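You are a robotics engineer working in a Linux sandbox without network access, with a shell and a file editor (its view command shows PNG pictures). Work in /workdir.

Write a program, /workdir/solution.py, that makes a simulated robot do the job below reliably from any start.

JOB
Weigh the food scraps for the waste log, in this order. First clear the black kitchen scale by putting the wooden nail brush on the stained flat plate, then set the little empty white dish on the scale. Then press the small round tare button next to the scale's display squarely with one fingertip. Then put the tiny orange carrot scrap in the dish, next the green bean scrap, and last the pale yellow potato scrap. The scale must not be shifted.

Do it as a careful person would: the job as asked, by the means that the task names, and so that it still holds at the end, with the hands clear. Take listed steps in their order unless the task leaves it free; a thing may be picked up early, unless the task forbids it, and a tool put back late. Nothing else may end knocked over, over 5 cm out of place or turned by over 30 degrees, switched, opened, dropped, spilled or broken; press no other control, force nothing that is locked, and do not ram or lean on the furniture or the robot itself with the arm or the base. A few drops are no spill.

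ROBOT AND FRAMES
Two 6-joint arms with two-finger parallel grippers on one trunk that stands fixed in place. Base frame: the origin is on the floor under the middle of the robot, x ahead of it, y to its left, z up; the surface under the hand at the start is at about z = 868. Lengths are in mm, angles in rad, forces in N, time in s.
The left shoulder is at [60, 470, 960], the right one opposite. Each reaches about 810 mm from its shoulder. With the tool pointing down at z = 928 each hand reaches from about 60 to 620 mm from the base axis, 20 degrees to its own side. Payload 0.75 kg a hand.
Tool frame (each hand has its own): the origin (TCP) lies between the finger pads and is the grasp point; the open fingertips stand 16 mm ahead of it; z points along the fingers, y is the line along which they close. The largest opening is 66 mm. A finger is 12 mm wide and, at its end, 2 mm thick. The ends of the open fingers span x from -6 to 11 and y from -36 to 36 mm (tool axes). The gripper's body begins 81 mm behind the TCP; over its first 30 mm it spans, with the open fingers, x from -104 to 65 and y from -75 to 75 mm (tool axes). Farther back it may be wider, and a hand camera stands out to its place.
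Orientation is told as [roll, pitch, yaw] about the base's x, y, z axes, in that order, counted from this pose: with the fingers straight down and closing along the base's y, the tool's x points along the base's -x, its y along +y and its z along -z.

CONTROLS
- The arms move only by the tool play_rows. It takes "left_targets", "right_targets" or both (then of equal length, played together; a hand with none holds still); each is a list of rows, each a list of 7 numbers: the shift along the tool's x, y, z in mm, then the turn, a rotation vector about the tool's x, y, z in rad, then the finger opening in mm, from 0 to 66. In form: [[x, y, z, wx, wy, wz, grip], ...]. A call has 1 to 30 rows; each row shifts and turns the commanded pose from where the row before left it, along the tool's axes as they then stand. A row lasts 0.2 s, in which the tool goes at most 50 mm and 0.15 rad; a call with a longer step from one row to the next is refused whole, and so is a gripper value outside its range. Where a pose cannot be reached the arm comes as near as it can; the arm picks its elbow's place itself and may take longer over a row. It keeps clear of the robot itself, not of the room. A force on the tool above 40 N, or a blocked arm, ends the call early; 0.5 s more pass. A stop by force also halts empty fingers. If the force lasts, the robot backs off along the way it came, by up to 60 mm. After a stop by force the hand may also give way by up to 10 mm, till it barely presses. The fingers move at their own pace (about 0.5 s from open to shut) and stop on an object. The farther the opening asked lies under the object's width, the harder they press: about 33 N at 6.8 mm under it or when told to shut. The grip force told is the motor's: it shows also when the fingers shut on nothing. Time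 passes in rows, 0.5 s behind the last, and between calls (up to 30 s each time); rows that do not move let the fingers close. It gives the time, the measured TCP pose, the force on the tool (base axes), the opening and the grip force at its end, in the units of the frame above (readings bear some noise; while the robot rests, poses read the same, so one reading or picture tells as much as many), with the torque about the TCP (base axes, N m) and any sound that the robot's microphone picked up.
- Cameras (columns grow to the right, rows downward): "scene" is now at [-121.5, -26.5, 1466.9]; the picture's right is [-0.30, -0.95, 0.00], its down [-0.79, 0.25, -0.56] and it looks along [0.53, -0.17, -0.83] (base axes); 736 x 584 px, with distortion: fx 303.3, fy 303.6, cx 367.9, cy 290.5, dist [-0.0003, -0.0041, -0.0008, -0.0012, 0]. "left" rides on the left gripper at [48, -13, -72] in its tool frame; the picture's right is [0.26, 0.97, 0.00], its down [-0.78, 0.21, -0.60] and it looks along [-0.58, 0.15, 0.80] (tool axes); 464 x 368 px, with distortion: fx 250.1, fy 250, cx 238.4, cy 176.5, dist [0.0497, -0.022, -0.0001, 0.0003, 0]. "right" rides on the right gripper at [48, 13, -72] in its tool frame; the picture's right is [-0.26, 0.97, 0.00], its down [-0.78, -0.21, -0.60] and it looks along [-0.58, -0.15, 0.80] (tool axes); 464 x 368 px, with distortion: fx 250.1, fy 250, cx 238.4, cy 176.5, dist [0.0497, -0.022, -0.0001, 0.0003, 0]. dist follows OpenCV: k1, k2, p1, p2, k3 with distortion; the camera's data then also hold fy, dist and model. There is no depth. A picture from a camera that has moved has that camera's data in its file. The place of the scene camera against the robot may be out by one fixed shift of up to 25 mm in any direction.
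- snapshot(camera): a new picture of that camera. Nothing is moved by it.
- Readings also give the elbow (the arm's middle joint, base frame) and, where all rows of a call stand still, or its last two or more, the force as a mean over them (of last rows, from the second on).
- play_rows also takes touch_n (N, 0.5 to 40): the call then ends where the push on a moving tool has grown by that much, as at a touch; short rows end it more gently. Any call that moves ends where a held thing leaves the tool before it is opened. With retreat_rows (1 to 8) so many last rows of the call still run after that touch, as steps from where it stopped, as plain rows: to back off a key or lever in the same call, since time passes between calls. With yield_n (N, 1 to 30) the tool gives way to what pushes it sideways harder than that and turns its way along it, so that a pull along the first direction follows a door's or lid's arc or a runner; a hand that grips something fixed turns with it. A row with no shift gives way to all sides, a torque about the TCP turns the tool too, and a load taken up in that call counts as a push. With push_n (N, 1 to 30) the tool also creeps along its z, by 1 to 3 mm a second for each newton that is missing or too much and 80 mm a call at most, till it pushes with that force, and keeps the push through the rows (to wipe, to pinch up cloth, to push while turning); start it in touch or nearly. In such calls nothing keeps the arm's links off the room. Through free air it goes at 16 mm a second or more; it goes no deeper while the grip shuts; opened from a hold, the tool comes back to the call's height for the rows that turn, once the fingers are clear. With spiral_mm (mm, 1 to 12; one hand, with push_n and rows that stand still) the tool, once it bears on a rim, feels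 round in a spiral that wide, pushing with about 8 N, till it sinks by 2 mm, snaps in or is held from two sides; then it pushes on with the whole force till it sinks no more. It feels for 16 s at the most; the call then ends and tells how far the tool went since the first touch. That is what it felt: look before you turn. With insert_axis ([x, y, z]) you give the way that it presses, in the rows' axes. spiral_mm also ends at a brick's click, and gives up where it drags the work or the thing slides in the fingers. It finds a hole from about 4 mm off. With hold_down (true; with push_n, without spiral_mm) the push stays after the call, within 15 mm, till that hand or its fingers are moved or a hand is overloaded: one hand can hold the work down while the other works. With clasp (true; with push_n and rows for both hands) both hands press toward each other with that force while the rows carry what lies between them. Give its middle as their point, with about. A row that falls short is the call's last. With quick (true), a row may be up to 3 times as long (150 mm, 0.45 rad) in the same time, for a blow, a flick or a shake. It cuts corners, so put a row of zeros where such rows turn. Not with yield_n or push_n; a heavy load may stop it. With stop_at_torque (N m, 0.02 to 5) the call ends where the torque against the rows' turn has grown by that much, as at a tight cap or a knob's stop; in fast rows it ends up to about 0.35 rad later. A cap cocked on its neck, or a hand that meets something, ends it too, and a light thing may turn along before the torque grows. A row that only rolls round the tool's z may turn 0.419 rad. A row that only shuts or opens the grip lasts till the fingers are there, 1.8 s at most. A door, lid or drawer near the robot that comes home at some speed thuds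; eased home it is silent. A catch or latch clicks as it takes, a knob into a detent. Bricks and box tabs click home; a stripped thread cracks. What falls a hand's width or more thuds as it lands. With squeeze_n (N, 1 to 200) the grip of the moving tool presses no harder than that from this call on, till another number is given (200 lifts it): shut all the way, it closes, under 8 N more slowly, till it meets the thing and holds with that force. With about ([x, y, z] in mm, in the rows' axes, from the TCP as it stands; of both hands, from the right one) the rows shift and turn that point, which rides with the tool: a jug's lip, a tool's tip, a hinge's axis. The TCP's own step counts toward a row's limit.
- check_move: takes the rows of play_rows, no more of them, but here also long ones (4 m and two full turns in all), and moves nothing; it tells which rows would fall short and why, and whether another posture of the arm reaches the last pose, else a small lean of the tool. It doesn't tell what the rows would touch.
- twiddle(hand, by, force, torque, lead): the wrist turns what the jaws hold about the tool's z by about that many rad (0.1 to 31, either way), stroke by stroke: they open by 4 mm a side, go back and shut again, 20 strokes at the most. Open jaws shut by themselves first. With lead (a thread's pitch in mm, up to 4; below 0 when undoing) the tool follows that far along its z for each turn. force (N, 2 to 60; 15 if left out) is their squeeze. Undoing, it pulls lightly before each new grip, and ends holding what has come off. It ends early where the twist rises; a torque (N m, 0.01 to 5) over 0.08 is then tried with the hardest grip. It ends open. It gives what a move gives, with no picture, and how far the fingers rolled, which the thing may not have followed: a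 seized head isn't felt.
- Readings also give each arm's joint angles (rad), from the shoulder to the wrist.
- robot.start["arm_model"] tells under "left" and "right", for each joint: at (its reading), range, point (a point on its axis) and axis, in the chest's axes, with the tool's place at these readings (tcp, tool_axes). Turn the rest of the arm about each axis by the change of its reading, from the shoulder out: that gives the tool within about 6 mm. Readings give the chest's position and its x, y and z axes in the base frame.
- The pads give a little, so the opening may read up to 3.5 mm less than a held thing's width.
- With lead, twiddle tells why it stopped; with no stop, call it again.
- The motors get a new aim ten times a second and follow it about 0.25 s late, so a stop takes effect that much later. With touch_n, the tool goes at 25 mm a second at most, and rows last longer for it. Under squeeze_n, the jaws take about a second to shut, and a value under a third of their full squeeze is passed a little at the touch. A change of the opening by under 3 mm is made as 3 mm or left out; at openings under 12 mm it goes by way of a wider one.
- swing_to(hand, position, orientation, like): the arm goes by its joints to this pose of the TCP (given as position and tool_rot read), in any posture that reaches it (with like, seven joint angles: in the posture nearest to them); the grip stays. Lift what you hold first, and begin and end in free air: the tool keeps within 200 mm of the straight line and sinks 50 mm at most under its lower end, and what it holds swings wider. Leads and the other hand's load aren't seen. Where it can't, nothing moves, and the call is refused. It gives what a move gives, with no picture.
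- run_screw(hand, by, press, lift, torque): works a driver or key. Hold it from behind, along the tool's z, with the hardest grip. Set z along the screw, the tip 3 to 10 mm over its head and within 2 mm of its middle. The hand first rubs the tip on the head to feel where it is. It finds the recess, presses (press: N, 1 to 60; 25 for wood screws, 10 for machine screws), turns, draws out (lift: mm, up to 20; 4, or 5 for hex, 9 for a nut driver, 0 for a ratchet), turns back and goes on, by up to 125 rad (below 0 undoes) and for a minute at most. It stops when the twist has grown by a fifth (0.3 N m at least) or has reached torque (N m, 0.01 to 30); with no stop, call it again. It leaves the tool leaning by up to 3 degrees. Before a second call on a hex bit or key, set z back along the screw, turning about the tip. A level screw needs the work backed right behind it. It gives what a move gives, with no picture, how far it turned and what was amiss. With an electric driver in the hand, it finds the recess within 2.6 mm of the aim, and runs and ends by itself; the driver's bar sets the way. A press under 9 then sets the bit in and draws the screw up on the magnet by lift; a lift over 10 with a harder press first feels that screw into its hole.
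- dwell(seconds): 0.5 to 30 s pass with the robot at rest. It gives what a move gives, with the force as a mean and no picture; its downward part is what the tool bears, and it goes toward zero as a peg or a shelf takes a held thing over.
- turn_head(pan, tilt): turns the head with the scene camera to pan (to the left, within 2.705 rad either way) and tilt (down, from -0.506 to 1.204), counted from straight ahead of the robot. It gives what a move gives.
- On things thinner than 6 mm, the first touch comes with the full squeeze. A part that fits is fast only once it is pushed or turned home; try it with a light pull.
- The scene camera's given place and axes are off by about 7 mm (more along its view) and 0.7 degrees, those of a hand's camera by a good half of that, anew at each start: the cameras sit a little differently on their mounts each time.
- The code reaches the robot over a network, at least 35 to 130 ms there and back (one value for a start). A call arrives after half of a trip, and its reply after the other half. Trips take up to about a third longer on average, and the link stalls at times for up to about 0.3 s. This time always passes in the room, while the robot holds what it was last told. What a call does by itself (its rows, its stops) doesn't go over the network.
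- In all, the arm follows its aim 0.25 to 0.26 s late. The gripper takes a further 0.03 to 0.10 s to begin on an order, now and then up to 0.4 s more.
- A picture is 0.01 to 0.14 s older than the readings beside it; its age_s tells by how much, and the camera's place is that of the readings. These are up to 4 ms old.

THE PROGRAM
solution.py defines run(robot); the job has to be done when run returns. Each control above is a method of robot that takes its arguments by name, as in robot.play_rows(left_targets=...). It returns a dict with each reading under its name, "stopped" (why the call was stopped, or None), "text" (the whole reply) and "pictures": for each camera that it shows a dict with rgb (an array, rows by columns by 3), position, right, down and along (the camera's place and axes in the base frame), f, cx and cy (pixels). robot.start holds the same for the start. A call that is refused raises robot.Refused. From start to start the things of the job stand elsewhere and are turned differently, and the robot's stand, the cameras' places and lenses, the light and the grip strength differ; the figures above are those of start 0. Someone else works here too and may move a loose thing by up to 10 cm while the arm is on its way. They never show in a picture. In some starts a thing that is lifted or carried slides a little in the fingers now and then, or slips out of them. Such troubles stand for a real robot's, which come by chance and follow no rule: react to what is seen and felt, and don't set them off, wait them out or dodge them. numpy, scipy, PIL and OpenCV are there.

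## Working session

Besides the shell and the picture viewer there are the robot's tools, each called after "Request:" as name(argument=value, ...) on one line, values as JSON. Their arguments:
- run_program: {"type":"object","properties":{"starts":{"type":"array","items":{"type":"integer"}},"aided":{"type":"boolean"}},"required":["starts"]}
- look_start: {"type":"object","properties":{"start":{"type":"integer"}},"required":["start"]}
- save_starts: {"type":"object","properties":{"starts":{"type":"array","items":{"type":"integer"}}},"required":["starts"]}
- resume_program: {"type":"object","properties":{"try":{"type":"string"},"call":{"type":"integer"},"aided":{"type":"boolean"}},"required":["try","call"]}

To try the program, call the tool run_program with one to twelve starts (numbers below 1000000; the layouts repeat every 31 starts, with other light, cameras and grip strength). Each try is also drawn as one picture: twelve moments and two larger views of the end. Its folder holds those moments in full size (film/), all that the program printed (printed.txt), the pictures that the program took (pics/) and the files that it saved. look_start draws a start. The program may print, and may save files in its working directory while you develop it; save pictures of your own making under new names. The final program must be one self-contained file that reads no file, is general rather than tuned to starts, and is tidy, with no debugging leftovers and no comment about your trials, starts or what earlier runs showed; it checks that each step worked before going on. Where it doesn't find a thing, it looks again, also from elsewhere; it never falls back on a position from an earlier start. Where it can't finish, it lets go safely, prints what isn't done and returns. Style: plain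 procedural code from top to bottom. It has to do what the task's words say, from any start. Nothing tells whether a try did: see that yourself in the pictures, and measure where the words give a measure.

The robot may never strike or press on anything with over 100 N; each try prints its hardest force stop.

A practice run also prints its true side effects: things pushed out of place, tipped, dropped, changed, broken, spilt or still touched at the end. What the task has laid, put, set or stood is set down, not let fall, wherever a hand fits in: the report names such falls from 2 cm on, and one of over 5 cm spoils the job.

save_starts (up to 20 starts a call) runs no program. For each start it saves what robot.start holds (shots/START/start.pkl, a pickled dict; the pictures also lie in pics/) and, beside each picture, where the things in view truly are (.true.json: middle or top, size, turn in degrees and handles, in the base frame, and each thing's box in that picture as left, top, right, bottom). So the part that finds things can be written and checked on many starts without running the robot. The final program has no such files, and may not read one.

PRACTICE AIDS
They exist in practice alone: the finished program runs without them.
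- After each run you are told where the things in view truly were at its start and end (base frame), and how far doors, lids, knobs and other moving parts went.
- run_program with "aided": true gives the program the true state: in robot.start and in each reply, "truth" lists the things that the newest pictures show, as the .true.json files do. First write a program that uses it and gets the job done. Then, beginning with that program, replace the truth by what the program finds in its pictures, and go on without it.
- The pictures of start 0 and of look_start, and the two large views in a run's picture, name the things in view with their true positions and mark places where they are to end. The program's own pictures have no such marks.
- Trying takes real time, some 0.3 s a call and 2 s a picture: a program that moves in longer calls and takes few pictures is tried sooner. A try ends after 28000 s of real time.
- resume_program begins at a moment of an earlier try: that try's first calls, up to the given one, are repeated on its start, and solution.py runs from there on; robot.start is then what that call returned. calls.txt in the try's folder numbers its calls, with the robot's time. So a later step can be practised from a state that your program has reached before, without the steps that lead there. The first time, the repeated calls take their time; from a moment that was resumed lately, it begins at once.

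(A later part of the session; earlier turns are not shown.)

```bash
cd /workdir; cat src/a_head.py src/b_vision.py
```

```text
"""Weigh the food scraps: brush to the plate, dish on the scale, tare, then carrot, bean and potato.

The scene camera gives a map of the counter. Each hand camera is calibrated against its own fingers,
finds the arm's true lean and offset from the outlines of the scale and the dish, and guides every
grasp and the key press. Heights are confirmed by touch. Lengths are in mm, angles in rad.
"""
import itertools
from types import SimpleNamespace

import cv2
import numpy as np
from scipy.optimize import least_squares
from scipy.spatial.transform import Rotation

# The things of the job. Places on the scale count from its middle, x away from its display.
COUNTER_Z = 868.0
WORK_MIDDLE, WORK_SPAN = np.array([450.0, -20.0]), np.array([290.0, 600.0])
SCALE_LENGTH, SCALE_WIDTH, SCALE_TOP = 220.0, 170.0, COUNTER_Z + 18
PAN_PLACE = np.array([18.0, 0.0])
DISPLAY_PLACE, DISPLAY_SIZE = np.array([-86.0, 0.0]), np.array([24.0, 60.0])
BUTTON_PLACE, BUTTON_TOP = np.array([-86.0, -55.0]), SCALE_TOP + 3
DISH_RADIUS, DISH_HEIGHT, DISH_FLOOR = 65.0, 29.0, 8.0
PLATE_RADIUS, PLATE_HEIGHT, PLATE_FLOOR = 100.0, 19.0, 6.0
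BRUSH_LENGTH, BRUSH_WIDTH, BRUSH_HEIGHT, BRUSH_WOOD = 95.0, 36.0, 34.0, 18.0
TIMER_RADIUS, TIMER_HEIGHT = 33.0, 58.0
SCRAP_RADIUS, SCRAP_MIDDLE = 9.0, 3.0
SCRAP_HUES = {"carrot": (13, 30.5), "bean": (62, 105), "potato": (38, 56)}

# The hand, in tool axes: the middle and the ends of the fingertips' edge, and the open jaws.
TIP = np.array([3.5, 0.0, 16.0])
TIP_ENDS = np.array([[-1.4, 0.0, 16.0], [8.3, 0.0, 16.0]])
OPEN = 66.0
DOWN = np.diag([-1.0, 1.0, -1.0])
UP = np.array([0.0, 0.0, 1.0])

ATTEMPTS = 8


class Trouble(Exception):
    """A step cannot be finished."""


# ---------------------------------------------------------------- geometry

def turn(vector):
    return Rotation.from_rotvec(vector).as_matrix()


def turn_vector(matrix):
    return Rotation.from_matrix(matrix).as_rotvec()


def heading(angle):
    return np.array([np.cos(angle), np.sin(angle)])


def bearing(vector):
    return np.arctan2(vector[1], vector[0])


def wrap(angle, period=2 * np.pi):
    return (angle + period / 2) % period - period / 2


def spin(points, angle):
    """Points of the plane, turned about the origin."""
    return np.asarray(points) @ np.array([heading(angle), heading(angle + np.pi / 2)])


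def at_height(points, z):
    points = np.asarray(points, float)[..., :2]
    return np.concatenate([points, np.full(points.shape[:-1] + (1,), z)], axis=-1)


def distance(a, b):
    """Distance as seen from above."""
    return np.linalg.norm(np.asarray(a)[..., :2] - np.asarray(b)[..., :2], axis=-1)


def circle_outline(radius, count=90):
    normals = heading(np.linspace(0, 2 * np.pi, count, endpoint=False)).T
    return radius * normals, normals


def box_outline(length, width, corner, spacing):
    """Points and outward normals of a rectangle with round corners."""
    points, normals = [], []
    for side, (depth, span) in enumerate([(length, width), (width, length)] * 2):
        half = span / 2 - corner
        along = np.linspace(-half, half, int(2 * half / spacing) + 1)
        arc = heading(np.linspace(0, np.pi / 2, 7)[1:-1]).T
        edge = np.vstack([np.c_[np.full(len(along), depth / 2), along],
                          [depth / 2 - corner, half] + corner * arc])
        points.append(spin(edge, side * np.pi / 2))
        normals.append(spin(np.vstack([np.tile([1.0, 0.0], (len(along), 1)), arc]), side * np.pi / 2))
    return np.vstack(points), np.vstack(normals)


def make_shape(outline, height, outside, wall=0.0):
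    """An outline at a height over its foot; outside is +1 if it is brighter around it, else -1.

    Where an upright wall under it faces the camera, the outline shows that much lower.
    """
    return SimpleNamespace(points=outline[0], normals=outline[1], height=height, outside=outside, wall=wall)


SCALE = make_shape(box_outline(SCALE_LENGTH, SCALE_WIDTH, 20, 6), SCALE_TOP - COUNTER_Z, 1, wall=14.0)
DISH = make_shape(circle_outline(DISH_RADIUS), DISH_HEIGHT, -1)
PLATE = make_shape(circle_outline(PLATE_RADIUS), PLATE_HEIGHT, -1)
DISPLAY = make_shape(box_outline(*DISPLAY_SIZE, 0.5, 2), 0.0, -1)


def brush_back(roll, hidden=0.0):
    """The corners of the brush's wooden back, rolled about its length, without what is hidden below a height."""
    outline = box_outline(BRUSH_LENGTH, BRUSH_WIDTH, 11, 40)[0]
    corners = np.vstack([at_height(outline * scale, BRUSH_HEIGHT / 2 - depth)
                         for scale, depth in (([0.95, 0.86], 0), (1, 4), (1, BRUSH_WOOD))]) @ turn([roll, 0, 0]).T
    return np.c_[corners[:, 0], corners[:, 1] - corners[:, 1].mean(),
                 np.maximum(corners[:, 2] + BRUSH_HEIGHT / 2, hidden)]


# The brush stands on its bristles. After a slip it may lie on a side, and they may hide its lower part.
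BRUSH_LIES = [brush_back(0.0), brush_back(np.pi / 2), brush_back(np.pi / 2, 28.0)]


# ---------------------------------------------------------------- pictures

def camera_pose(picture):
    axes = np.c_[picture["right"], picture["down"], picture["along"]]
    return np.array(picture["position"], float), Rotation.from_matrix(axes).as_matrix()


def make_view(picture, position, axes, pivot=None):
    """A picture with its camera's pose; a correction of its lean turns it about the pivot."""
    rgb = picture["rgb"].astype(np.float32)
    free = np.zeros(rgb.shape[:2], np.float32)
    free[3:-3, 3:-3] = 1
    return SimpleNamespace(
        rgb=rgb, gray=cv2.GaussianBlur(rgb.mean(axis=2), (0, 0), 0.7), free=free,
        position=position, axes=axes, pivot=position if pivot is None else pivot,
        focal=np.array([picture["f"], picture.get("fy", picture["f"])], float),
        centre=np.array([picture["cx"], picture["cy"]], float),
        dist=np.array(picture.get("dist", np.zeros(5)), float))


def corrected(view, lean, shift):
    """The same view with its camera turned about the pivot and shifted."""
    rotation = turn(lean)
    return SimpleNamespace(**{**vars(view), "axes": rotation @ view.axes, "pivot": view.pivot + shift,
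                              "position": view.pivot + rotation @ (view.position - view.pivot) + shift})


def project(view, points):
    local = (np.asarray(points, float) - view.position) @ view.axes
    flat = local[..., :2] / np.maximum(local[..., 2:], 1e-3)
    x, y = np.clip(flat[..., 0], -1.3, 1.3), np.clip(flat[..., 1], -1.1, 1.1)
    k1, k2, p1, p2, k3 = view.dist
    r2 = x * x + y * y
    bent = flat * (1 + r2 * (k1 + r2 * (k2 + r2 * k3)))[..., None] + np.stack(
        [2 * p1 * x * y + p2 * (r2 + 2 * x * x), p1 * (r2 + 2 * y * y) + 2 * p2 * x * y], axis=-1)
    return np.clip(view.centre + view.focal * bent, -5000, 5000)


def sight_lines(view, pixels):
    flat = (np.asarray(pixels, float) - view.centre) / view.focal
    flat = cv2.undistortPoints(flat.reshape(-1, 1, 2), np.eye(3), view.dist).reshape(flat.shape)
    return at_height(flat, 1.0) @ view.axes.T


def on_plane(view, pixels, z):
    """Where the pixels' lines of sight meet a level plane."""
    lines = sight_lines(view, pixels)
    return view.position[:2] + lines[..., :2] * (z - view.position[2]) / np.minimum(lines[..., 2:], -0.05)


def sample(image, pixels, border=cv2.BORDER_REPLICATE):
    pixels = np.asarray(pixels, np.float32)
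    grid = pixels.reshape(-1, 1, 2) if pixels.ndim < 3 else pixels
    values = cv2.remap(image, grid, None, cv2.INTER_LINEAR, borderMode=border)
    return values.reshape(pixels.shape[:-1] + image.shape[2:])


def in_sight(view, pixels):
    return sample(view.free, pixels, cv2.BORDER_CONSTANT) > 0.99


def plane_grid(middle, span, step, yaw=0.0):
    xs, ys = (np.arange(-int(half / step), int(half / step) + 1) * step for half in span)
    return np.asarray(middle)[:2] + spin(np.stack(np.meshgrid(xs, ys, indexing="ij"), axis=-1), yaw)


def find_edges(view, points, tangents, reach, sign):
    """Seeks the strongest step in brightness across each point of a line in space.

    Returns the steps' pixels, the line's normals in the picture, and which steps are distinct.
    """
    pixels = project(view, points)
    along = project(view, points + 0.1 * tangents) - pixels
    along /= np.linalg.norm(along, axis=1, keepdims=True) + 1e-9
    normals = np.c_[-along[:, 1], along[:, 0]]
    offsets = np.arange(-reach - 1, reach + 1.1, 0.5)
    profile = sample(view.gray, pixels[:, None] + offsets[:, None] * normals[:, None])
    steps = sign * (profile[:, 4:] - profile[:, :-4])
    best = np.clip(steps.argmax(axis=1), 1, steps.shape[1] - 2)
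    before, peak, after = (steps[np.arange(len(best)), best + k] for k in (-1, 0, 1))
    fine = np.clip((before - after) / np.minimum(before - 2 * peak + after, -1e-6), -1, 1)
    found = pixels + normals * (offsets[best + 2] + 0.25 * fine)[:, None]
    distinct = (peak > 3) & (peak >= np.maximum(before, after))
    return found, normals, distinct & in_sight(view, pixels) & in_sight(view, found)


# ---------------------------------------------------------------- the fingers in a hand's picture

def finger_edges(opening):
    """Points and tangents of the straight edges that outline the two fingertips, in tool axes."""
    points, tangents = [], []
    corners = np.array([[14.7, 15.3, -15], [8.3, 2.25, 16], [8.3, 0, 16], [-1.4, 0, 16], [-17.7, 4.5, -30]])
    for side in (-1, 1):
        finger = (corners + [0, opening / 2, 0]) * [1, side, 1]
        for first, count in ((0, 14), (2, 8), (3, 14)):
            edge = finger[first + 1] - finger[first]
            points.append(finger[first] + np.linspace(0.12, 0.88, count)[:, None] * edge)
            tangents.append(np.tile(side * edge / np.linalg.norm(edge), (count, 1)))
    return np.vstack(points), np.vstack(tangents)


def fit_mount(view, opening):
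    """Corrects a hand camera's pose in tool axes till the fingers fit; also tells how well they do."""
    points, tangents = finger_edges(opening)
    normals = find_edges(view, points, tangents, 2, 1)[1]
    shifts = np.mgrid[-18:19:2, -18:19:2, -40:41:2].reshape(3, -1).T @ view.axes.T
    pixels = project(view, points - shifts[:, None])
    contrast = sample(view.gray, pixels + 5 * normals) - sample(view.gray, pixels - 5 * normals)
    guess = np.r_[0.0, 0.0, 0.0, shifts[np.clip(contrast, -40, 40).sum(axis=1).argmax()]]
    for reach in (10, 7, 5, 3, 2):
        found, normals, ok = find_edges(corrected(view, guess[:3], guess[3:]), points, tangents, reach, 1)

        def misses(v):
            return ((project(corrected(view, v[:3], v[3:]), points) - found) * normals).sum(axis=1)

        guess = least_squares(lambda v: np.r_[misses(v)[ok], v[:3] / 0.02, v[3:] / 15], guess, loss="cauchy",
                              f_scale=max(0.6, reach / 4), x_scale=[0.01] * 3 + [1] * 3, max_nfev=20).x
    fitting = ok & (np.abs(misses(guess)) < 0.6)
    return corrected(view, guess[:3], guess[3:]), fitting.reshape(2, -1).mean(axis=1).min()


def hide_fingers(view, mount, opening):
    """Marks the part of a hand's picture that the fingers cover."""
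    blade = [[8.3, 0, 16], [-1.4, 0, 16], [8.3, 2.3, 16], [-26, 7, -55], [20, 26, -42], [20, 5, -55], [-5, 35, -55]]
    knuckle = [[19, 3, -27], [27, 4, -36], [19, 21, -27], [27, 25, -36], [27, 28, -50], [20, 5, -55]]
    camera = SimpleNamespace(**{**vars(view), "position": mount[0], "axes": mount[1]})
    covered = np.zeros(view.free.shape, np.uint8)
    for side in (-1, 1):
        for part in (blade, knuckle):
            pixels = project(camera, (np.array(part) + [0, opening / 2, 0]) * [1, side, 1])
            cv2.fillConvexPoly(covered, cv2.convexHull(np.round(pixels).astype(np.int32)), 1)
    view.free[cv2.dilate(covered, np.ones((7, 7), np.uint8)) > 0] = 0


# ---------------------------------------------------------------- outlines: scale, dish and plate

def outline_candidates(view, shape, foot, middle, span, yaws, count):
    """The likeliest places and yaws of an outline, from the edge directions in a view from above."""
    step = 2.0
    size = int(np.linalg.norm(shape.points, axis=1).max() / step) + 5
    grid = plane_grid(middle, np.broadcast_to(span, 2) + size * step, step)
    pixels = project(view, at_height(grid, foot + shape.height))
    top = cv2.GaussianBlur(sample(view.gray, pixels), (0, 0), 0.7)
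    gx, gy = np.gradient(top)
    weight = cv2.erode(in_sight(view, pixels).astype(np.float32), np.ones((3, 3))) / (gx * gx + gy * gy + 6)
    field = np.dstack([(gx * gx - gy * gy) * weight, 2 * gx * gy * weight]).astype(np.float32)
    scores = []
    for yaw in yaws:
        cells = np.round(spin(shape.points, yaw) / step).astype(int) + size
        kernel = np.zeros((2 * size + 1, 2 * size + 1, 2), np.float32)
        kernel[cells[:, 0], cells[:, 1]] = heading(2 * (bearing(shape.normals.T) + yaw)).T
        scores.append(cv2.matchTemplate(field, cv2.GaussianBlur(kernel, (0, 0), 1.2), cv2.TM_CCORR))
    best, which = np.max(scores, axis=0), np.argmax(scores, axis=0)
    candidates = []
    for _ in range(count):
        i, j = np.unravel_index(best.argmax(), best.shape)
        candidates.append((grid[i + size, j + size], yaws[which[i, j]]))
        best[max(i - 4, 0):i + 5, max(j - 4, 0):j + 5] = -np.inf
    return candidates


def fit_outline(view, shape, foot, place, yaw, lean_doubt, height_doubt, reaches):
    """Fits an outline's place and yaw together with the camera's lean and height."""
    count = len(shape.points)
    guess = np.zeros(6)

    def posed(v):
        points = place + v[:2] + spin(shape.points, yaw + v[2])
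        facing = ((view.position[:2] - points) * spin(shape.normals, yaw + v[2])).sum(axis=1) > 0
        return corrected(view, [v[3], v[4], 0], v[5] * UP), np.c_[points, foot + shape.height - shape.wall * facing]

    def misses(v):
        return ((project(*posed(v)) - found) * normals).sum(axis=1)

    for reach in reaches:
        tangents = at_height(spin(shape.normals, yaw + guess[2] + np.pi / 2), 0)
        found, normals, ok = find_edges(*posed(guess), tangents, reach, shape.outside)
        soft = max(0.5, reach / 4)

        def cost(v):
            off = misses(v)[ok] / soft
            return np.r_[np.sign(off) * np.sqrt(np.log1p(off * off)), v / doubts]

        doubts = np.array([30, 30, 0.2, lean_doubt, lean_doubt, height_doubt])
        guess = least_squares(cost, guess, x_scale=doubts, max_nfev=15).x
    seen = in_sight(view, project(*posed(guess))).sum()
    fitting = (ok & (np.abs(misses(guess)) < 0.8)).sum()
    return SimpleNamespace(place=place + guess[:2], yaw=yaw + guess[2], foot=foot,
                           lean=np.array([guess[3], guess[4], 0]), shift=guess[5] * UP, view=posed(guess)[0],
                           share=fitting / count, quality=fitting / max(seen, 1))


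def find_outline(view, shape, foot, middle, span, yaws=(0.0,), lean_doubt=0.003, height_doubt=2.0, share=0.3):
    """The best fit of an outline within span of the middle, or None."""
    reaches = (8, 6, 4, 3, 2) if lean_doubt > 0.005 else (3, 2, 2)
    fits = [fit_outline(view, shape, foot, place, yaw, lean_doubt, height_doubt, reaches)
            for place, yaw in outline_candidates(view, shape, foot, middle, span, yaws, 4)]
    best = max(fits, key=lambda fit: fit.share * fit.quality)
    return best if best.share > share and best.quality > 0.55 else None


# ---------------------------------------------------------------- colours: brush, timer and scraps

def true_colours(view):
    """The picture without its colour cast, taking the counter and the crockery as grey."""
    rgb = cv2.GaussianBlur(view.rgb, (0, 0), 0.6)
    high, low = rgb.max(axis=2), rgb.min(axis=2)
    grey = (high > 70) & (high < 250) & (high - low < 0.27 * high) & (view.free > 0)
    if grey.sum() < 300:
        return rgb
    cast = np.median(rgb[grey] / rgb[grey].mean(axis=1, keepdims=True), axis=0)
    balanced = rgb / cast.astype(np.float32)
    glare = np.clip((low - 200) / 40, 0, 1)[..., None] * np.clip((high - 240) / 12, 0, 1)[..., None]
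    return balanced + glare * (balanced.mean(axis=2, keepdims=True) - balanced)


def coloured_patches(view, hues, least_saturation):
    """Connected patches of a range of hues (in degrees), each as a mask."""
    hue, saturation, value = cv2.split(cv2.cvtColor(true_colours(view), cv2.COLOR_RGB2HSV))
    mask = (((hue - hues[0]) % 360 < hues[1] - hues[0]) & (saturation > least_saturation)
            & (saturation * value > 16))
    count, labels, stats, _ = cv2.connectedComponentsWithStats(mask.astype(np.uint8))
    return [labels == k for k in range(1, count) if stats[k, cv2.CC_STAT_AREA] >= 60]


def patch_border(patch):
    contours = cv2.findContours(patch.astype(np.uint8), cv2.RETR_EXTERNAL, cv2.CHAIN_APPROX_NONE)[0]
    return max(contours, key=len)[:, 0].astype(float)


def find_timer(view):
    """The place of the red timer that stands among the scraps, or None."""
    for patch in coloured_patches(view, (-20, 12), 0.5):
        border = on_plane(view, patch_border(patch), COUNTER_Z + TIMER_HEIGHT - 8)
        place, radius = cv2.minEnclosingCircle(border.astype(np.float32))
        if 24 < radius < 45 and (np.abs(place - WORK_MIDDLE) < WORK_SPAN).all():
            return np.array(place)
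    return None


def brush_silhouette(view, lie, x, y, yaw, foot):
    """The corners of the brush's wooden back as the view would show it."""
    corners = project(view, lie @ turn(yaw * UP).T + [x, y, foot])
    return corners[cv2.convexHull(corners.astype(np.float32), returnPoints=False)[:, 0]]


def fit_brush(view, patch, border, lie, place, yaw, foot):
    """Fits the brush, lying in one way, to a patch's border; None if they do not match."""
    pixel = np.linalg.norm(at_height(place, foot + lie[:, 2].mean()) - view.position) / view.focal[0]

    def misses(v):
        hull = brush_silhouette(view, lie, *v)
        edges = np.roll(hull, -1, axis=0) - hull
        normals = np.c_[edges[:, 1], -edges[:, 0]] / (np.linalg.norm(edges, axis=1, keepdims=True) + 1e-9)
        return np.r_[(border @ normals.T - (hull * normals).sum(axis=1)).max(axis=1) * pixel, [v[3] - foot] * 4]

    best = least_squares(misses, [*place, yaw, foot], loss="soft_l1", x_scale=[1, 1, 0.03, 1], max_nfev=40).x
    hull = np.round(brush_silhouette(view, lie, *best)).astype(np.int32)
    body = cv2.fillConvexPoly(np.zeros(patch.shape, np.uint8), hull, 1) > 0
    overlap = (body & patch).sum() / ((body & (view.free > 0)) | patch).sum()
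    if overlap < 0.62 or (body & patch).sum() < 0.45 * cv2.contourArea(hull) or abs(best[3] - foot) > 22:
        return None
    return SimpleNamespace(place=best[:2], yaw=best[2], foot=max(best[3], COUNTER_Z - 7), overlap=overlap,
                           upright=lie is BRUSH_LIES[0])


def find_brush(view, foot_at, middle, span):
    """The wood-coloured patch that is most like the brush, or None; foot_at gives what it would lie on."""
    clear = SimpleNamespace(free=cv2.erode(view.free, np.ones((3, 3))))
    fits = []
    for patch, lie in itertools.product(coloured_patches(view, (16, 50), 0.27), BRUSH_LIES):
        border = patch_border(patch)
        foot = foot_at(on_plane(view, border.mean(axis=0), SCALE_TOP + BRUSH_HEIGHT))
        level = foot + lie[:, 2].mean()
        _, sides, angle = cv2.minAreaRect(on_plane(view, border, level).astype(np.float32))
        place = on_plane(view, border.mean(axis=0), level)
        border = border[in_sight(clear, border)]
        if (np.abs(place - middle) < span).all() and 55 < max(sides) < 400 and len(border) >= 30:
            yaw = np.radians(angle) + (np.pi / 2 if sides[1] > sides[0] else 0)
            fits.append(fit_brush(view, patch, border, lie, place, yaw, foot))
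    return max(filter(None, fits), key=lambda fit: fit.overlap + 0.12 * fit.upright, default=None)


def find_scraps(view, foot_behind, middle, span):
    """All small ovals in the scraps' hues within span of the middle, the most vivid first.

    foot_behind gives the height of what a thing seen at a pixel lies on.
    """
    rgb = true_colours(view)
    tint = (np.maximum(rgb[..., 0], rgb[..., 1]) - rgb[..., 2]) / (rgb.max(axis=2) + 25)
    vivid = rgb * np.maximum(tint, 0.01)[..., None] ** 2
    hues = cv2.cvtColor(cv2.GaussianBlur(vivid, (0, 0), 1.0), cv2.COLOR_RGB2HSV)[..., 0]
    nearest = np.argmin([np.abs(hues - np.mean(band)) for band in SCRAP_HUES.values()], axis=0)
    _, labels, stats, centres = cv2.connectedComponentsWithStats((tint > 0.13).astype(np.uint8))
    scraps = []
    for label in np.nonzero(stats[1:, cv2.CC_STAT_AREA] >= 4)[0] + 1:
        foot = foot_behind(centres[label])
        place = on_plane(view, centres[label], foot + SCRAP_MIDDLE)
        pixel = np.linalg.norm(at_height(place, foot) - view.position) / view.focal[0]
        if (np.abs(place - middle) > span).any() or stats[label, 2:4].max() * pixel > 70:
            continue
        for index, (kind, (low, high)) in enumerate(SCRAP_HUES.items()):
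            part = (labels == label) & (nearest == index)
            if part.sum() < max(4, 0.15 * stats[label, cv2.CC_STAT_AREA]):
                continue
            strength = np.percentile(tint[part], 85)
            pixels = np.argwhere(part & (tint > 0.55 * strength))[:, ::-1]
            if strength < 0.18 or len(pixels) < 4:
                continue
            spots = on_plane(view, pixels, foot + SCRAP_MIDDLE)
            lines = sight_lines(view, pixels)
            facing = lines / np.linalg.norm(lines, axis=1, keepdims=True) * pixel * view.focal[0]
            width, length = 4 * np.sqrt(np.abs(np.linalg.eigvalsh(np.cov(facing.T))[1:]))
            slope = (place - view.position[:2]) / (view.position[2] - foot)
            axes = np.linalg.eigh(np.cov(spots.T) - np.outer(slope, slope) * (SCRAP_MIDDLE / 2) ** 2)[1]
            hue = cv2.cvtColor(vivid[part].mean(axis=0)[None, None], cv2.COLOR_RGB2HSV)[0, 0, 0]
            if low < hue < high and 7 < length < 27 and 3.5 < width < 17 and rgb[part].max(axis=1).mean() > 20:
                scraps.append(SimpleNamespace(kind=kind, place=spots.mean(axis=0), yaw=bearing(axes[:, 1]),
                                              foot=foot, strength=strength, steeply_seen=np.linalg.norm(slope) < 1.2))
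                scraps[-1].hue, scraps[-1].size = hue, (length, width)  #DBG
    return sorted(scraps, key=lambda scrap: -scrap.strength)


# ---------------------------------------------------------------- the tare button and the display

def find_button(view, middle, yaw):
    """The place of the button near the middle, by the white T on its cap, or None."""
    step = 0.4
    x, y = np.moveaxis(plane_grid([0, 0], [7, 7], step), -1, 0)
    letter = ((np.abs(x - 3.9) < 1.1) & (np.abs(y) < 4.1)) | ((np.abs(x - 0.3) < 4.7) & (np.abs(y) < 1.2))
    letter = cv2.GaussianBlur(letter.astype(np.float32), (0, 0), 0.6 / step)
    grid = plane_grid(middle, [27, 22], step, yaw)
    top = sample(view.gray, project(view, at_height(grid, BUTTON_TOP)))
    scores = cv2.matchTemplate(top, letter, cv2.TM_CCOEFF_NORMED)
    i, j = np.unravel_index(scores.argmax(), scores.shape)
    log('button score', scores.max())  #DBG
    return grid[i + len(letter) // 2, j + len(letter) // 2] if scores.max() > 0.7 else None


def text_width(view, middle, yaw):
    """How wide the display's text is, or None if it cannot be read in this view."""
    display = find_outline(view, DISPLAY, SCALE_TOP, middle, 18, (yaw,), height_doubt=8.0, share=0.6)
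    if display is None:
        return None
    step = 0.5
    pixels = project(display.view, at_height(plane_grid(display.place, [6, 27.5], step, display.yaw), SCALE_TOP))
    face = sample(view.gray, pixels)
    blank = cv2.morphologyEx(face, cv2.MORPH_CLOSE, np.ones((1, 15)), borderType=cv2.BORDER_REPLICATE)
    ink = np.percentile(1 - face / (blank + 1), 85, axis=0)
    if not in_sight(view, pixels).all() or ink.max() < 0.15:
        return None
    return step * np.ptp(np.nonzero(ink > 0.45 * ink.max())[0])
```

```bash
cd /workdir; cat src/c_arms.py
```

```text
# ---------------------------------------------------------------- the arms

JOINTS = [0, 1, 3, 4, 5, 6]
# Friction leaves each joint this far behind its command, by the way that it last turned.
# When the shoulder lifts, it lags the more the farther out the arm's weight hangs (rad per mm).
LAG_RISING = np.array([1.5, 8.5, 7.5, 2.5, 1.5, 2.0]) / 1000
LAG_FALLING = -np.array([2.5, 0.0, 7.0, 2.5, 4.5, 2.5]) / 1000
LAG_LIFTING = -np.array([0.0, 0.06, 0.0, 0.0, 0.0, 0.0]) / 1000
WRIST_BEHIND, WRIST_REACH = 200.0, 582.0
TRAVEL_Z = COUNTER_Z + 110


def tool_axes(yaw, slant=(0.0, 0.0)):
    """Fingers down, turned by yaw, then slanted so that they point along the level vector slant."""
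    return turn([slant[1], -slant[0], 0]) @ turn(yaw * UP) @ DOWN


def yaw_and_slant(axes):
    level = axes[:2, 2]
    size = np.linalg.norm(level)
    slant = level * np.arctan2(size, -axes[2, 2]) / max(size, 1e-9)
    return bearing(turn([-slant[1], slant[0], 0]) @ -axes[:, 0]), slant


def read_pose(reply, hand):
    return (np.array(reply[hand + "_position"], float),
            Rotation.from_euler("xyz", reply[hand + "_tool_rot"]).as_matrix() @ DOWN)


def make_arm(robot, hand):
    """An arm's state. Its pose and aim are as the motors read; lean and shift lead to the map."""
    model = robot.start["arm_model"][hand]
    chest = np.array(robot.start["chest position"], float)
    position, axes = read_pose(robot.start, hand)
    camera, camera_axes = camera_pose(robot.start["pictures"][hand])
    mount = (axes.T @ (camera - position), axes.T @ camera_axes)
    arm = SimpleNamespace(robot=robot, hand=hand, model=model, chest=chest, shoulder=chest + model["point"][1],
                          aim=(position, axes), opening=OPEN, told_mount=mount, mount=mount,
                          lean=np.zeros(3), shift=np.zeros(3), free_trailing=0.0)
    take_readings(arm, robot.start)
    return arm


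def take_readings(arm, reply):
    arm.pose = read_pose(reply, arm.hand)
    arm.joints = np.array(reply[arm.hand + "_joint angles"], float)[JOINTS]
    arm.width = reply[arm.hand + "_grip_width"]
    arm.push = reply[arm.hand + "_contact_force"][2]


def outward(arm, place):
    """The direction from the arm's shoulder to a place on the map."""
    return bearing(np.asarray(place)[:2] - arm.shift[:2] - arm.shoulder[:2])


def lean_at(arm, position):
    """The tool's lean against its reading; it turns with the arm about the shoulder."""
    return turn(turn(outward(arm, position) * UP) @ arm.lean)


def to_map(arm, position, axes):
    return position + arm.shift, lean_at(arm, position + arm.shift) @ axes


def to_readings(arm, position, axes):
    return position - arm.shift, lean_at(arm, position).T @ axes


def tool_pose(arm):
    return to_map(arm, *arm.pose)


def spare_reach(arm, position, axes):
    """How much farther the wrist could go from the shoulder at this pose; below 0 it is out of reach."""
    position, axes = to_readings(arm, position, axes)
    return WRIST_REACH - np.linalg.norm(position - WRIST_BEHIND * axes[:, 2] - arm.shoulder)


def within_reach(arm, position, axes):
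    """The pose's position, drawn in toward the shoulder as far as the arm needs."""
    position = np.array(position, float)
    for _ in range(80):
        if spare_reach(arm, position, axes) >= 0:
            break
        position[:2] -= 5 * heading(outward(arm, position))
    return position


def pose_of_joints(arm, joints):
    """The tool's pose at these joint angles, and its Jacobian."""
    rotation, offset, hinges = np.eye(3), arm.chest, []
    for index, angle in zip(JOINTS, joints):
        axis, point = np.array(arm.model["axis"][index]), np.array(arm.model["point"][index])
        hinges.append((rotation @ axis, rotation @ point + offset))
        step = turn(axis / np.linalg.norm(axis) * (angle - arm.model["at"][index]))
        rotation, offset = rotation @ step, offset + rotation @ (point - step @ point)
    position = rotation @ arm.model["tcp"] + offset
    jacobian = np.array([np.r_[np.cross(axis, position - point), axis] for axis, point in hinges]).T
    return position, rotation @ Rotation.from_matrix(np.transpose(arm.model["tool_axes"])).as_matrix(), jacobian


def joints_of_pose(arm, position, axes, joints):
    weights = np.array([1, 1, 1, 300, 300, 300])
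    for _ in range(30):
        here, here_axes, jacobian = pose_of_joints(arm, joints)
        miss = weights * np.r_[position - here, turn_vector(axes @ here_axes.T)]
        if np.abs(miss).max() < 0.02:
            break
        jacobian = weights[:, None] * jacobian
        step = np.linalg.solve(jacobian.T @ jacobian + 25 * np.eye(6), jacobian.T @ miss)
        joints = joints + step / max(1, np.abs(step).max() / 0.3)
    return joints


def pose_between(arm, start, end, share):
    """Blends two poses by way of an arc about the shoulder, along which each joint turns one way."""
    ends = []
    for position, axes in (start, end):
        way, (yaw, slant) = bearing(position - arm.shoulder), yaw_and_slant(axes)
        ends.append(np.r_[way, distance(position, arm.shoulder), position[2], wrap(yaw - way), spin(slant, -way)])
    way, radius, z, roll, *slant = ends[0] + share * (ends[1] - ends[0])
    return at_height(arm.shoulder[:2] + radius * heading(way), z), tool_axes(way + roll, spin(slant, way))


def commands_to(arm, goal, pace):
    """Commanded poses that ease the tool to the goal, each joint's lag allowed for all along the way."""
    marks = [pose_between(arm, arm.pose, goal, share) for share in np.linspace(0, 1, 5)]
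    length = sum(np.linalg.norm(b[0] - a[0]) for a, b in zip(marks, marks[1:]))
    sweep = sum(np.linalg.norm(turn_vector(b[1] @ a[1].T)) for a, b in zip(marks, marks[1:]))
    count = int(1.6 * max(length / pace, sweep / 0.11)) + 2
    joints = resting = joints_of_pose(arm, *arm.pose, arm.joints)
    lag = felt = joints_of_pose(arm, *arm.aim, joints) - joints
    commands = []
    for share in (1 - np.cos(np.linspace(0, np.pi, count + 1)[1:])) / 2:
        position, axes = pose_between(arm, arm.pose, goal, share)
        joints = joints_of_pose(arm, position, axes, joints)
        rising, falling = LAG_RISING, LAG_FALLING + LAG_LIFTING * distance(position - 120 * axes[:, 2], arm.shoulder)
        if length + 200 * sweep < 90:
            known = np.clip(felt, 1.7 * falling - 0.004, 1.7 * rising + 0.004)
            rising = np.where(known > 0.3 * rising, known, rising)
            falling = np.where(known < 0.7 * falling, known, falling)
        turning = np.abs(joints - resting) > 0.002
        lag = np.where(turning, np.where(joints > resting, rising, falling), np.clip(lag, falling, rising))
        resting = np.where(turning, joints, resting)
        (here, here_axes, _), (ahead, ahead_axes, _) = pose_of_joints(arm, joints), pose_of_joints(arm, joints + lag)
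        commands.append((position + ahead - here, ahead_axes @ here_axes.T @ axes))
    return commands + commands[-1:]


def play(arm, poses, **options):
    """Plays rows through the commanded poses; tells whether the arm got to the last one."""
    steps, (last, last_axes) = [], arm.aim
    for position, axes in poses:
        shift, twist = position - last, turn_vector(last_axes.T @ axes)
        parts = int(max(np.linalg.norm(shift) / 49, np.linalg.norm(twist) / 0.147)) + 1
        for _ in range(parts):
            row = np.r_[last_axes.T @ shift / parts, twist / parts, arm.opening].tolist()
            last, last_axes = last + shift / parts, last_axes @ turn(twist / parts)
            steps.append((row, (last, last_axes)))
    for first in range(0, len(steps), 30):
        rows, aims = zip(*steps[first:first + 30])
        reply = arm.robot.play_rows(**{arm.hand + "_targets": list(rows)}, **options)
        fell_short = "short by" in reply["text"]
        if reply["stopped"]:
            arm.aim = read_pose(reply, arm.hand)
        else:
            arm.aim = commands_to(arm, read_pose(reply, arm.hand), 40.0)[-1] if fell_short else aims[-1]
        take_readings(arm, reply)
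        log('play', arm.hand, len(rows), arm.aim[0], arm.pose[0] - arm.aim[0], reply[arm.hand + '_contact_force'], arm.width, reply['stopped'] or '', level=0 if reply['stopped'] or 'short' in reply['text'] or 'sound' in reply['text'] or 'heard' in reply['text'] else 2, extra=reply['text'])  #DBG
        record(arm, rows, reply)  #DBG
        if reply["stopped"] or fell_short:
            return False
    return True


def move(arm, position, axes, pace=40.0):
    """Eases the tool to a pose on the map, at most pace mm a row; tells whether it got through."""
    goal = to_readings(arm, position, axes)
    for _ in range(3):
        if not play(arm, commands_to(arm, goal, pace)):
            return False
        if distance(arm.pose[0], goal[0]) < 5:
            break
    log('moved', arm.hand, _sys._getframe(1).f_code.co_name, position, 'err', arm.pose[0] - goal[0], np.degrees(turn_vector(arm.pose[1] @ goal[1].T)), 'tries', _ + 1, level=1)  #DBG
    return True


def rise(arm, z, pace=25.0):
    """Lifts the TCP to at least this height; the soft arm may need a second go."""
    for _ in range(3):
        position, axes = tool_pose(arm)
        if position[2] > z - 4:
            break
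        if not move(arm, within_reach(arm, at_height(position, z), axes), axes, pace):
            return False
    return True


def travel(arm, position, axes):
    """Takes the empty hand up, across and down to a pose."""
    if distance(tool_pose(arm)[0], position) > 40:
        above = within_reach(arm, at_height(position, TRAVEL_Z), axes)
        if not rise(arm, TRAVEL_Z, 40.0) or (position[2] < TRAVEL_Z and not move(arm, above, axes)):
            return False
    return move(arm, position, axes)


def park(arm):
    """Takes the hand out of the scene camera's way, beside its shoulder."""
    home = arm.shoulder + [200, 0.1 * arm.shoulder[1], 160] + arm.shift
    for lift in (40, 80, 120):
        if np.linalg.norm(tool_pose(arm)[0] - home) < 30:
            return
        rise(arm, TRAVEL_Z + lift, 40.0)
        move(arm, home, tool_axes(0.0))


def set_jaws(arm, opening, squeeze=200.0):
    if opening != arm.opening:
        arm.opening = opening
        play(arm, [arm.aim] * 3, squeeze_n=squeeze)


def holds(arm):
    return arm.opening == 0 and arm.width > 0.7


def feel_down(arm, highest, lowest, step=1.5):
    """Sinks in small steps till the tool meets something, as expected between two heights of the TCP.

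    Friction also stalls the arm for a moment, so above the highest only a clear push counts as a touch.
    """
    heights, free_push, arm.free_trailing = [arm.pose[0][2]], np.inf, 0.0
    while tool_pose(arm)[0][2] > lowest:
        if not play(arm, [(arm.aim[0] - step * UP, arm.aim[1])]):
            return True
        heights.append(arm.pose[0][2])
        trailing = arm.pose[0][2] - arm.aim[0][2]
        if heights[-2] - heights[-1] > 0.8 * step:
            free_push, arm.free_trailing = arm.push, trailing
        slack = 6 if free_push < np.inf else 12
        stalled = trailing > slack and len(heights) > 3 and heights[-4] - heights[-1] < 0.6 * step
        pushing = trailing > 6 and arm.push > free_push + 8
        if trailing > 19 or pushing or (stalled and tool_pose(arm)[0][2] < highest):
            log('touch', arm.hand, 'at %.1f in' % tool_pose(arm)[0][2], highest, lowest, 'steps', -np.diff(heights)[-8:], 'trail', trailing, 'push', arm.push, free_push)  #DBG
            return True
    log('no touch', arm.hand, tool_pose(arm)[0][2], 'steps', -np.diff(heights)[-8:])  #DBG
    return False


def ease_off(arm):
    """Takes back the part of the command that presses on what the tool has met, but not so far that it lifts."""
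    play(arm, [(at_height(arm.aim[0], arm.pose[0][2] - max(arm.free_trailing - 3, 1)), arm.aim[1])])


def carry(arm, position, axes, pace):
    """Lifts the load to a pose's height and takes it across; tells whether it got there, still held."""
    for higher in (0, 20):
        goal = within_reach(arm, position + higher * UP, axes)
        arrived = rise(arm, goal[2], 12.0) and holds(arm) and move(arm, goal, axes, pace)
        if arrived or not holds(arm):
            return holds(arm)
    return False


def set_down(arm, rest_z, leeway):
    """Lowers the load till it bears on something, which is expected with the TCP at rest_z."""
    position, axes = tool_pose(arm)
    if position[2] > rest_z + 18:
        move(arm, at_height(position, rest_z + 14), axes, 8.0)
    if holds(arm) and feel_down(arm, rest_z + 9, rest_z - leeway):
        ease_off(arm)


def let_go(arm, opening, back):
    """Opens the jaws and draws the fingers straight back."""
    set_jaws(arm, opening)
    position, axes = tool_pose(arm)
    move(arm, position - back * axes[:, 2] + 8 * UP, axes, 15.0)


def hand_view(arm):
    """A new picture from the hand's camera, placed on the map."""
    picture = arm.robot.snapshot(camera=arm.hand)["pictures"][arm.hand]
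    camera, camera_axes = camera_pose(picture)
    axes = camera_axes @ arm.told_mount[1].T
    position, axes = to_map(arm, camera - axes @ arm.told_mount[0], axes)
    view = make_view(picture, position + axes @ arm.mount[0], axes @ arm.mount[1], position)
    hide_fingers(view, arm.mount, arm.width)
    keep(view, arm.hand)  #DBG
    return view
```

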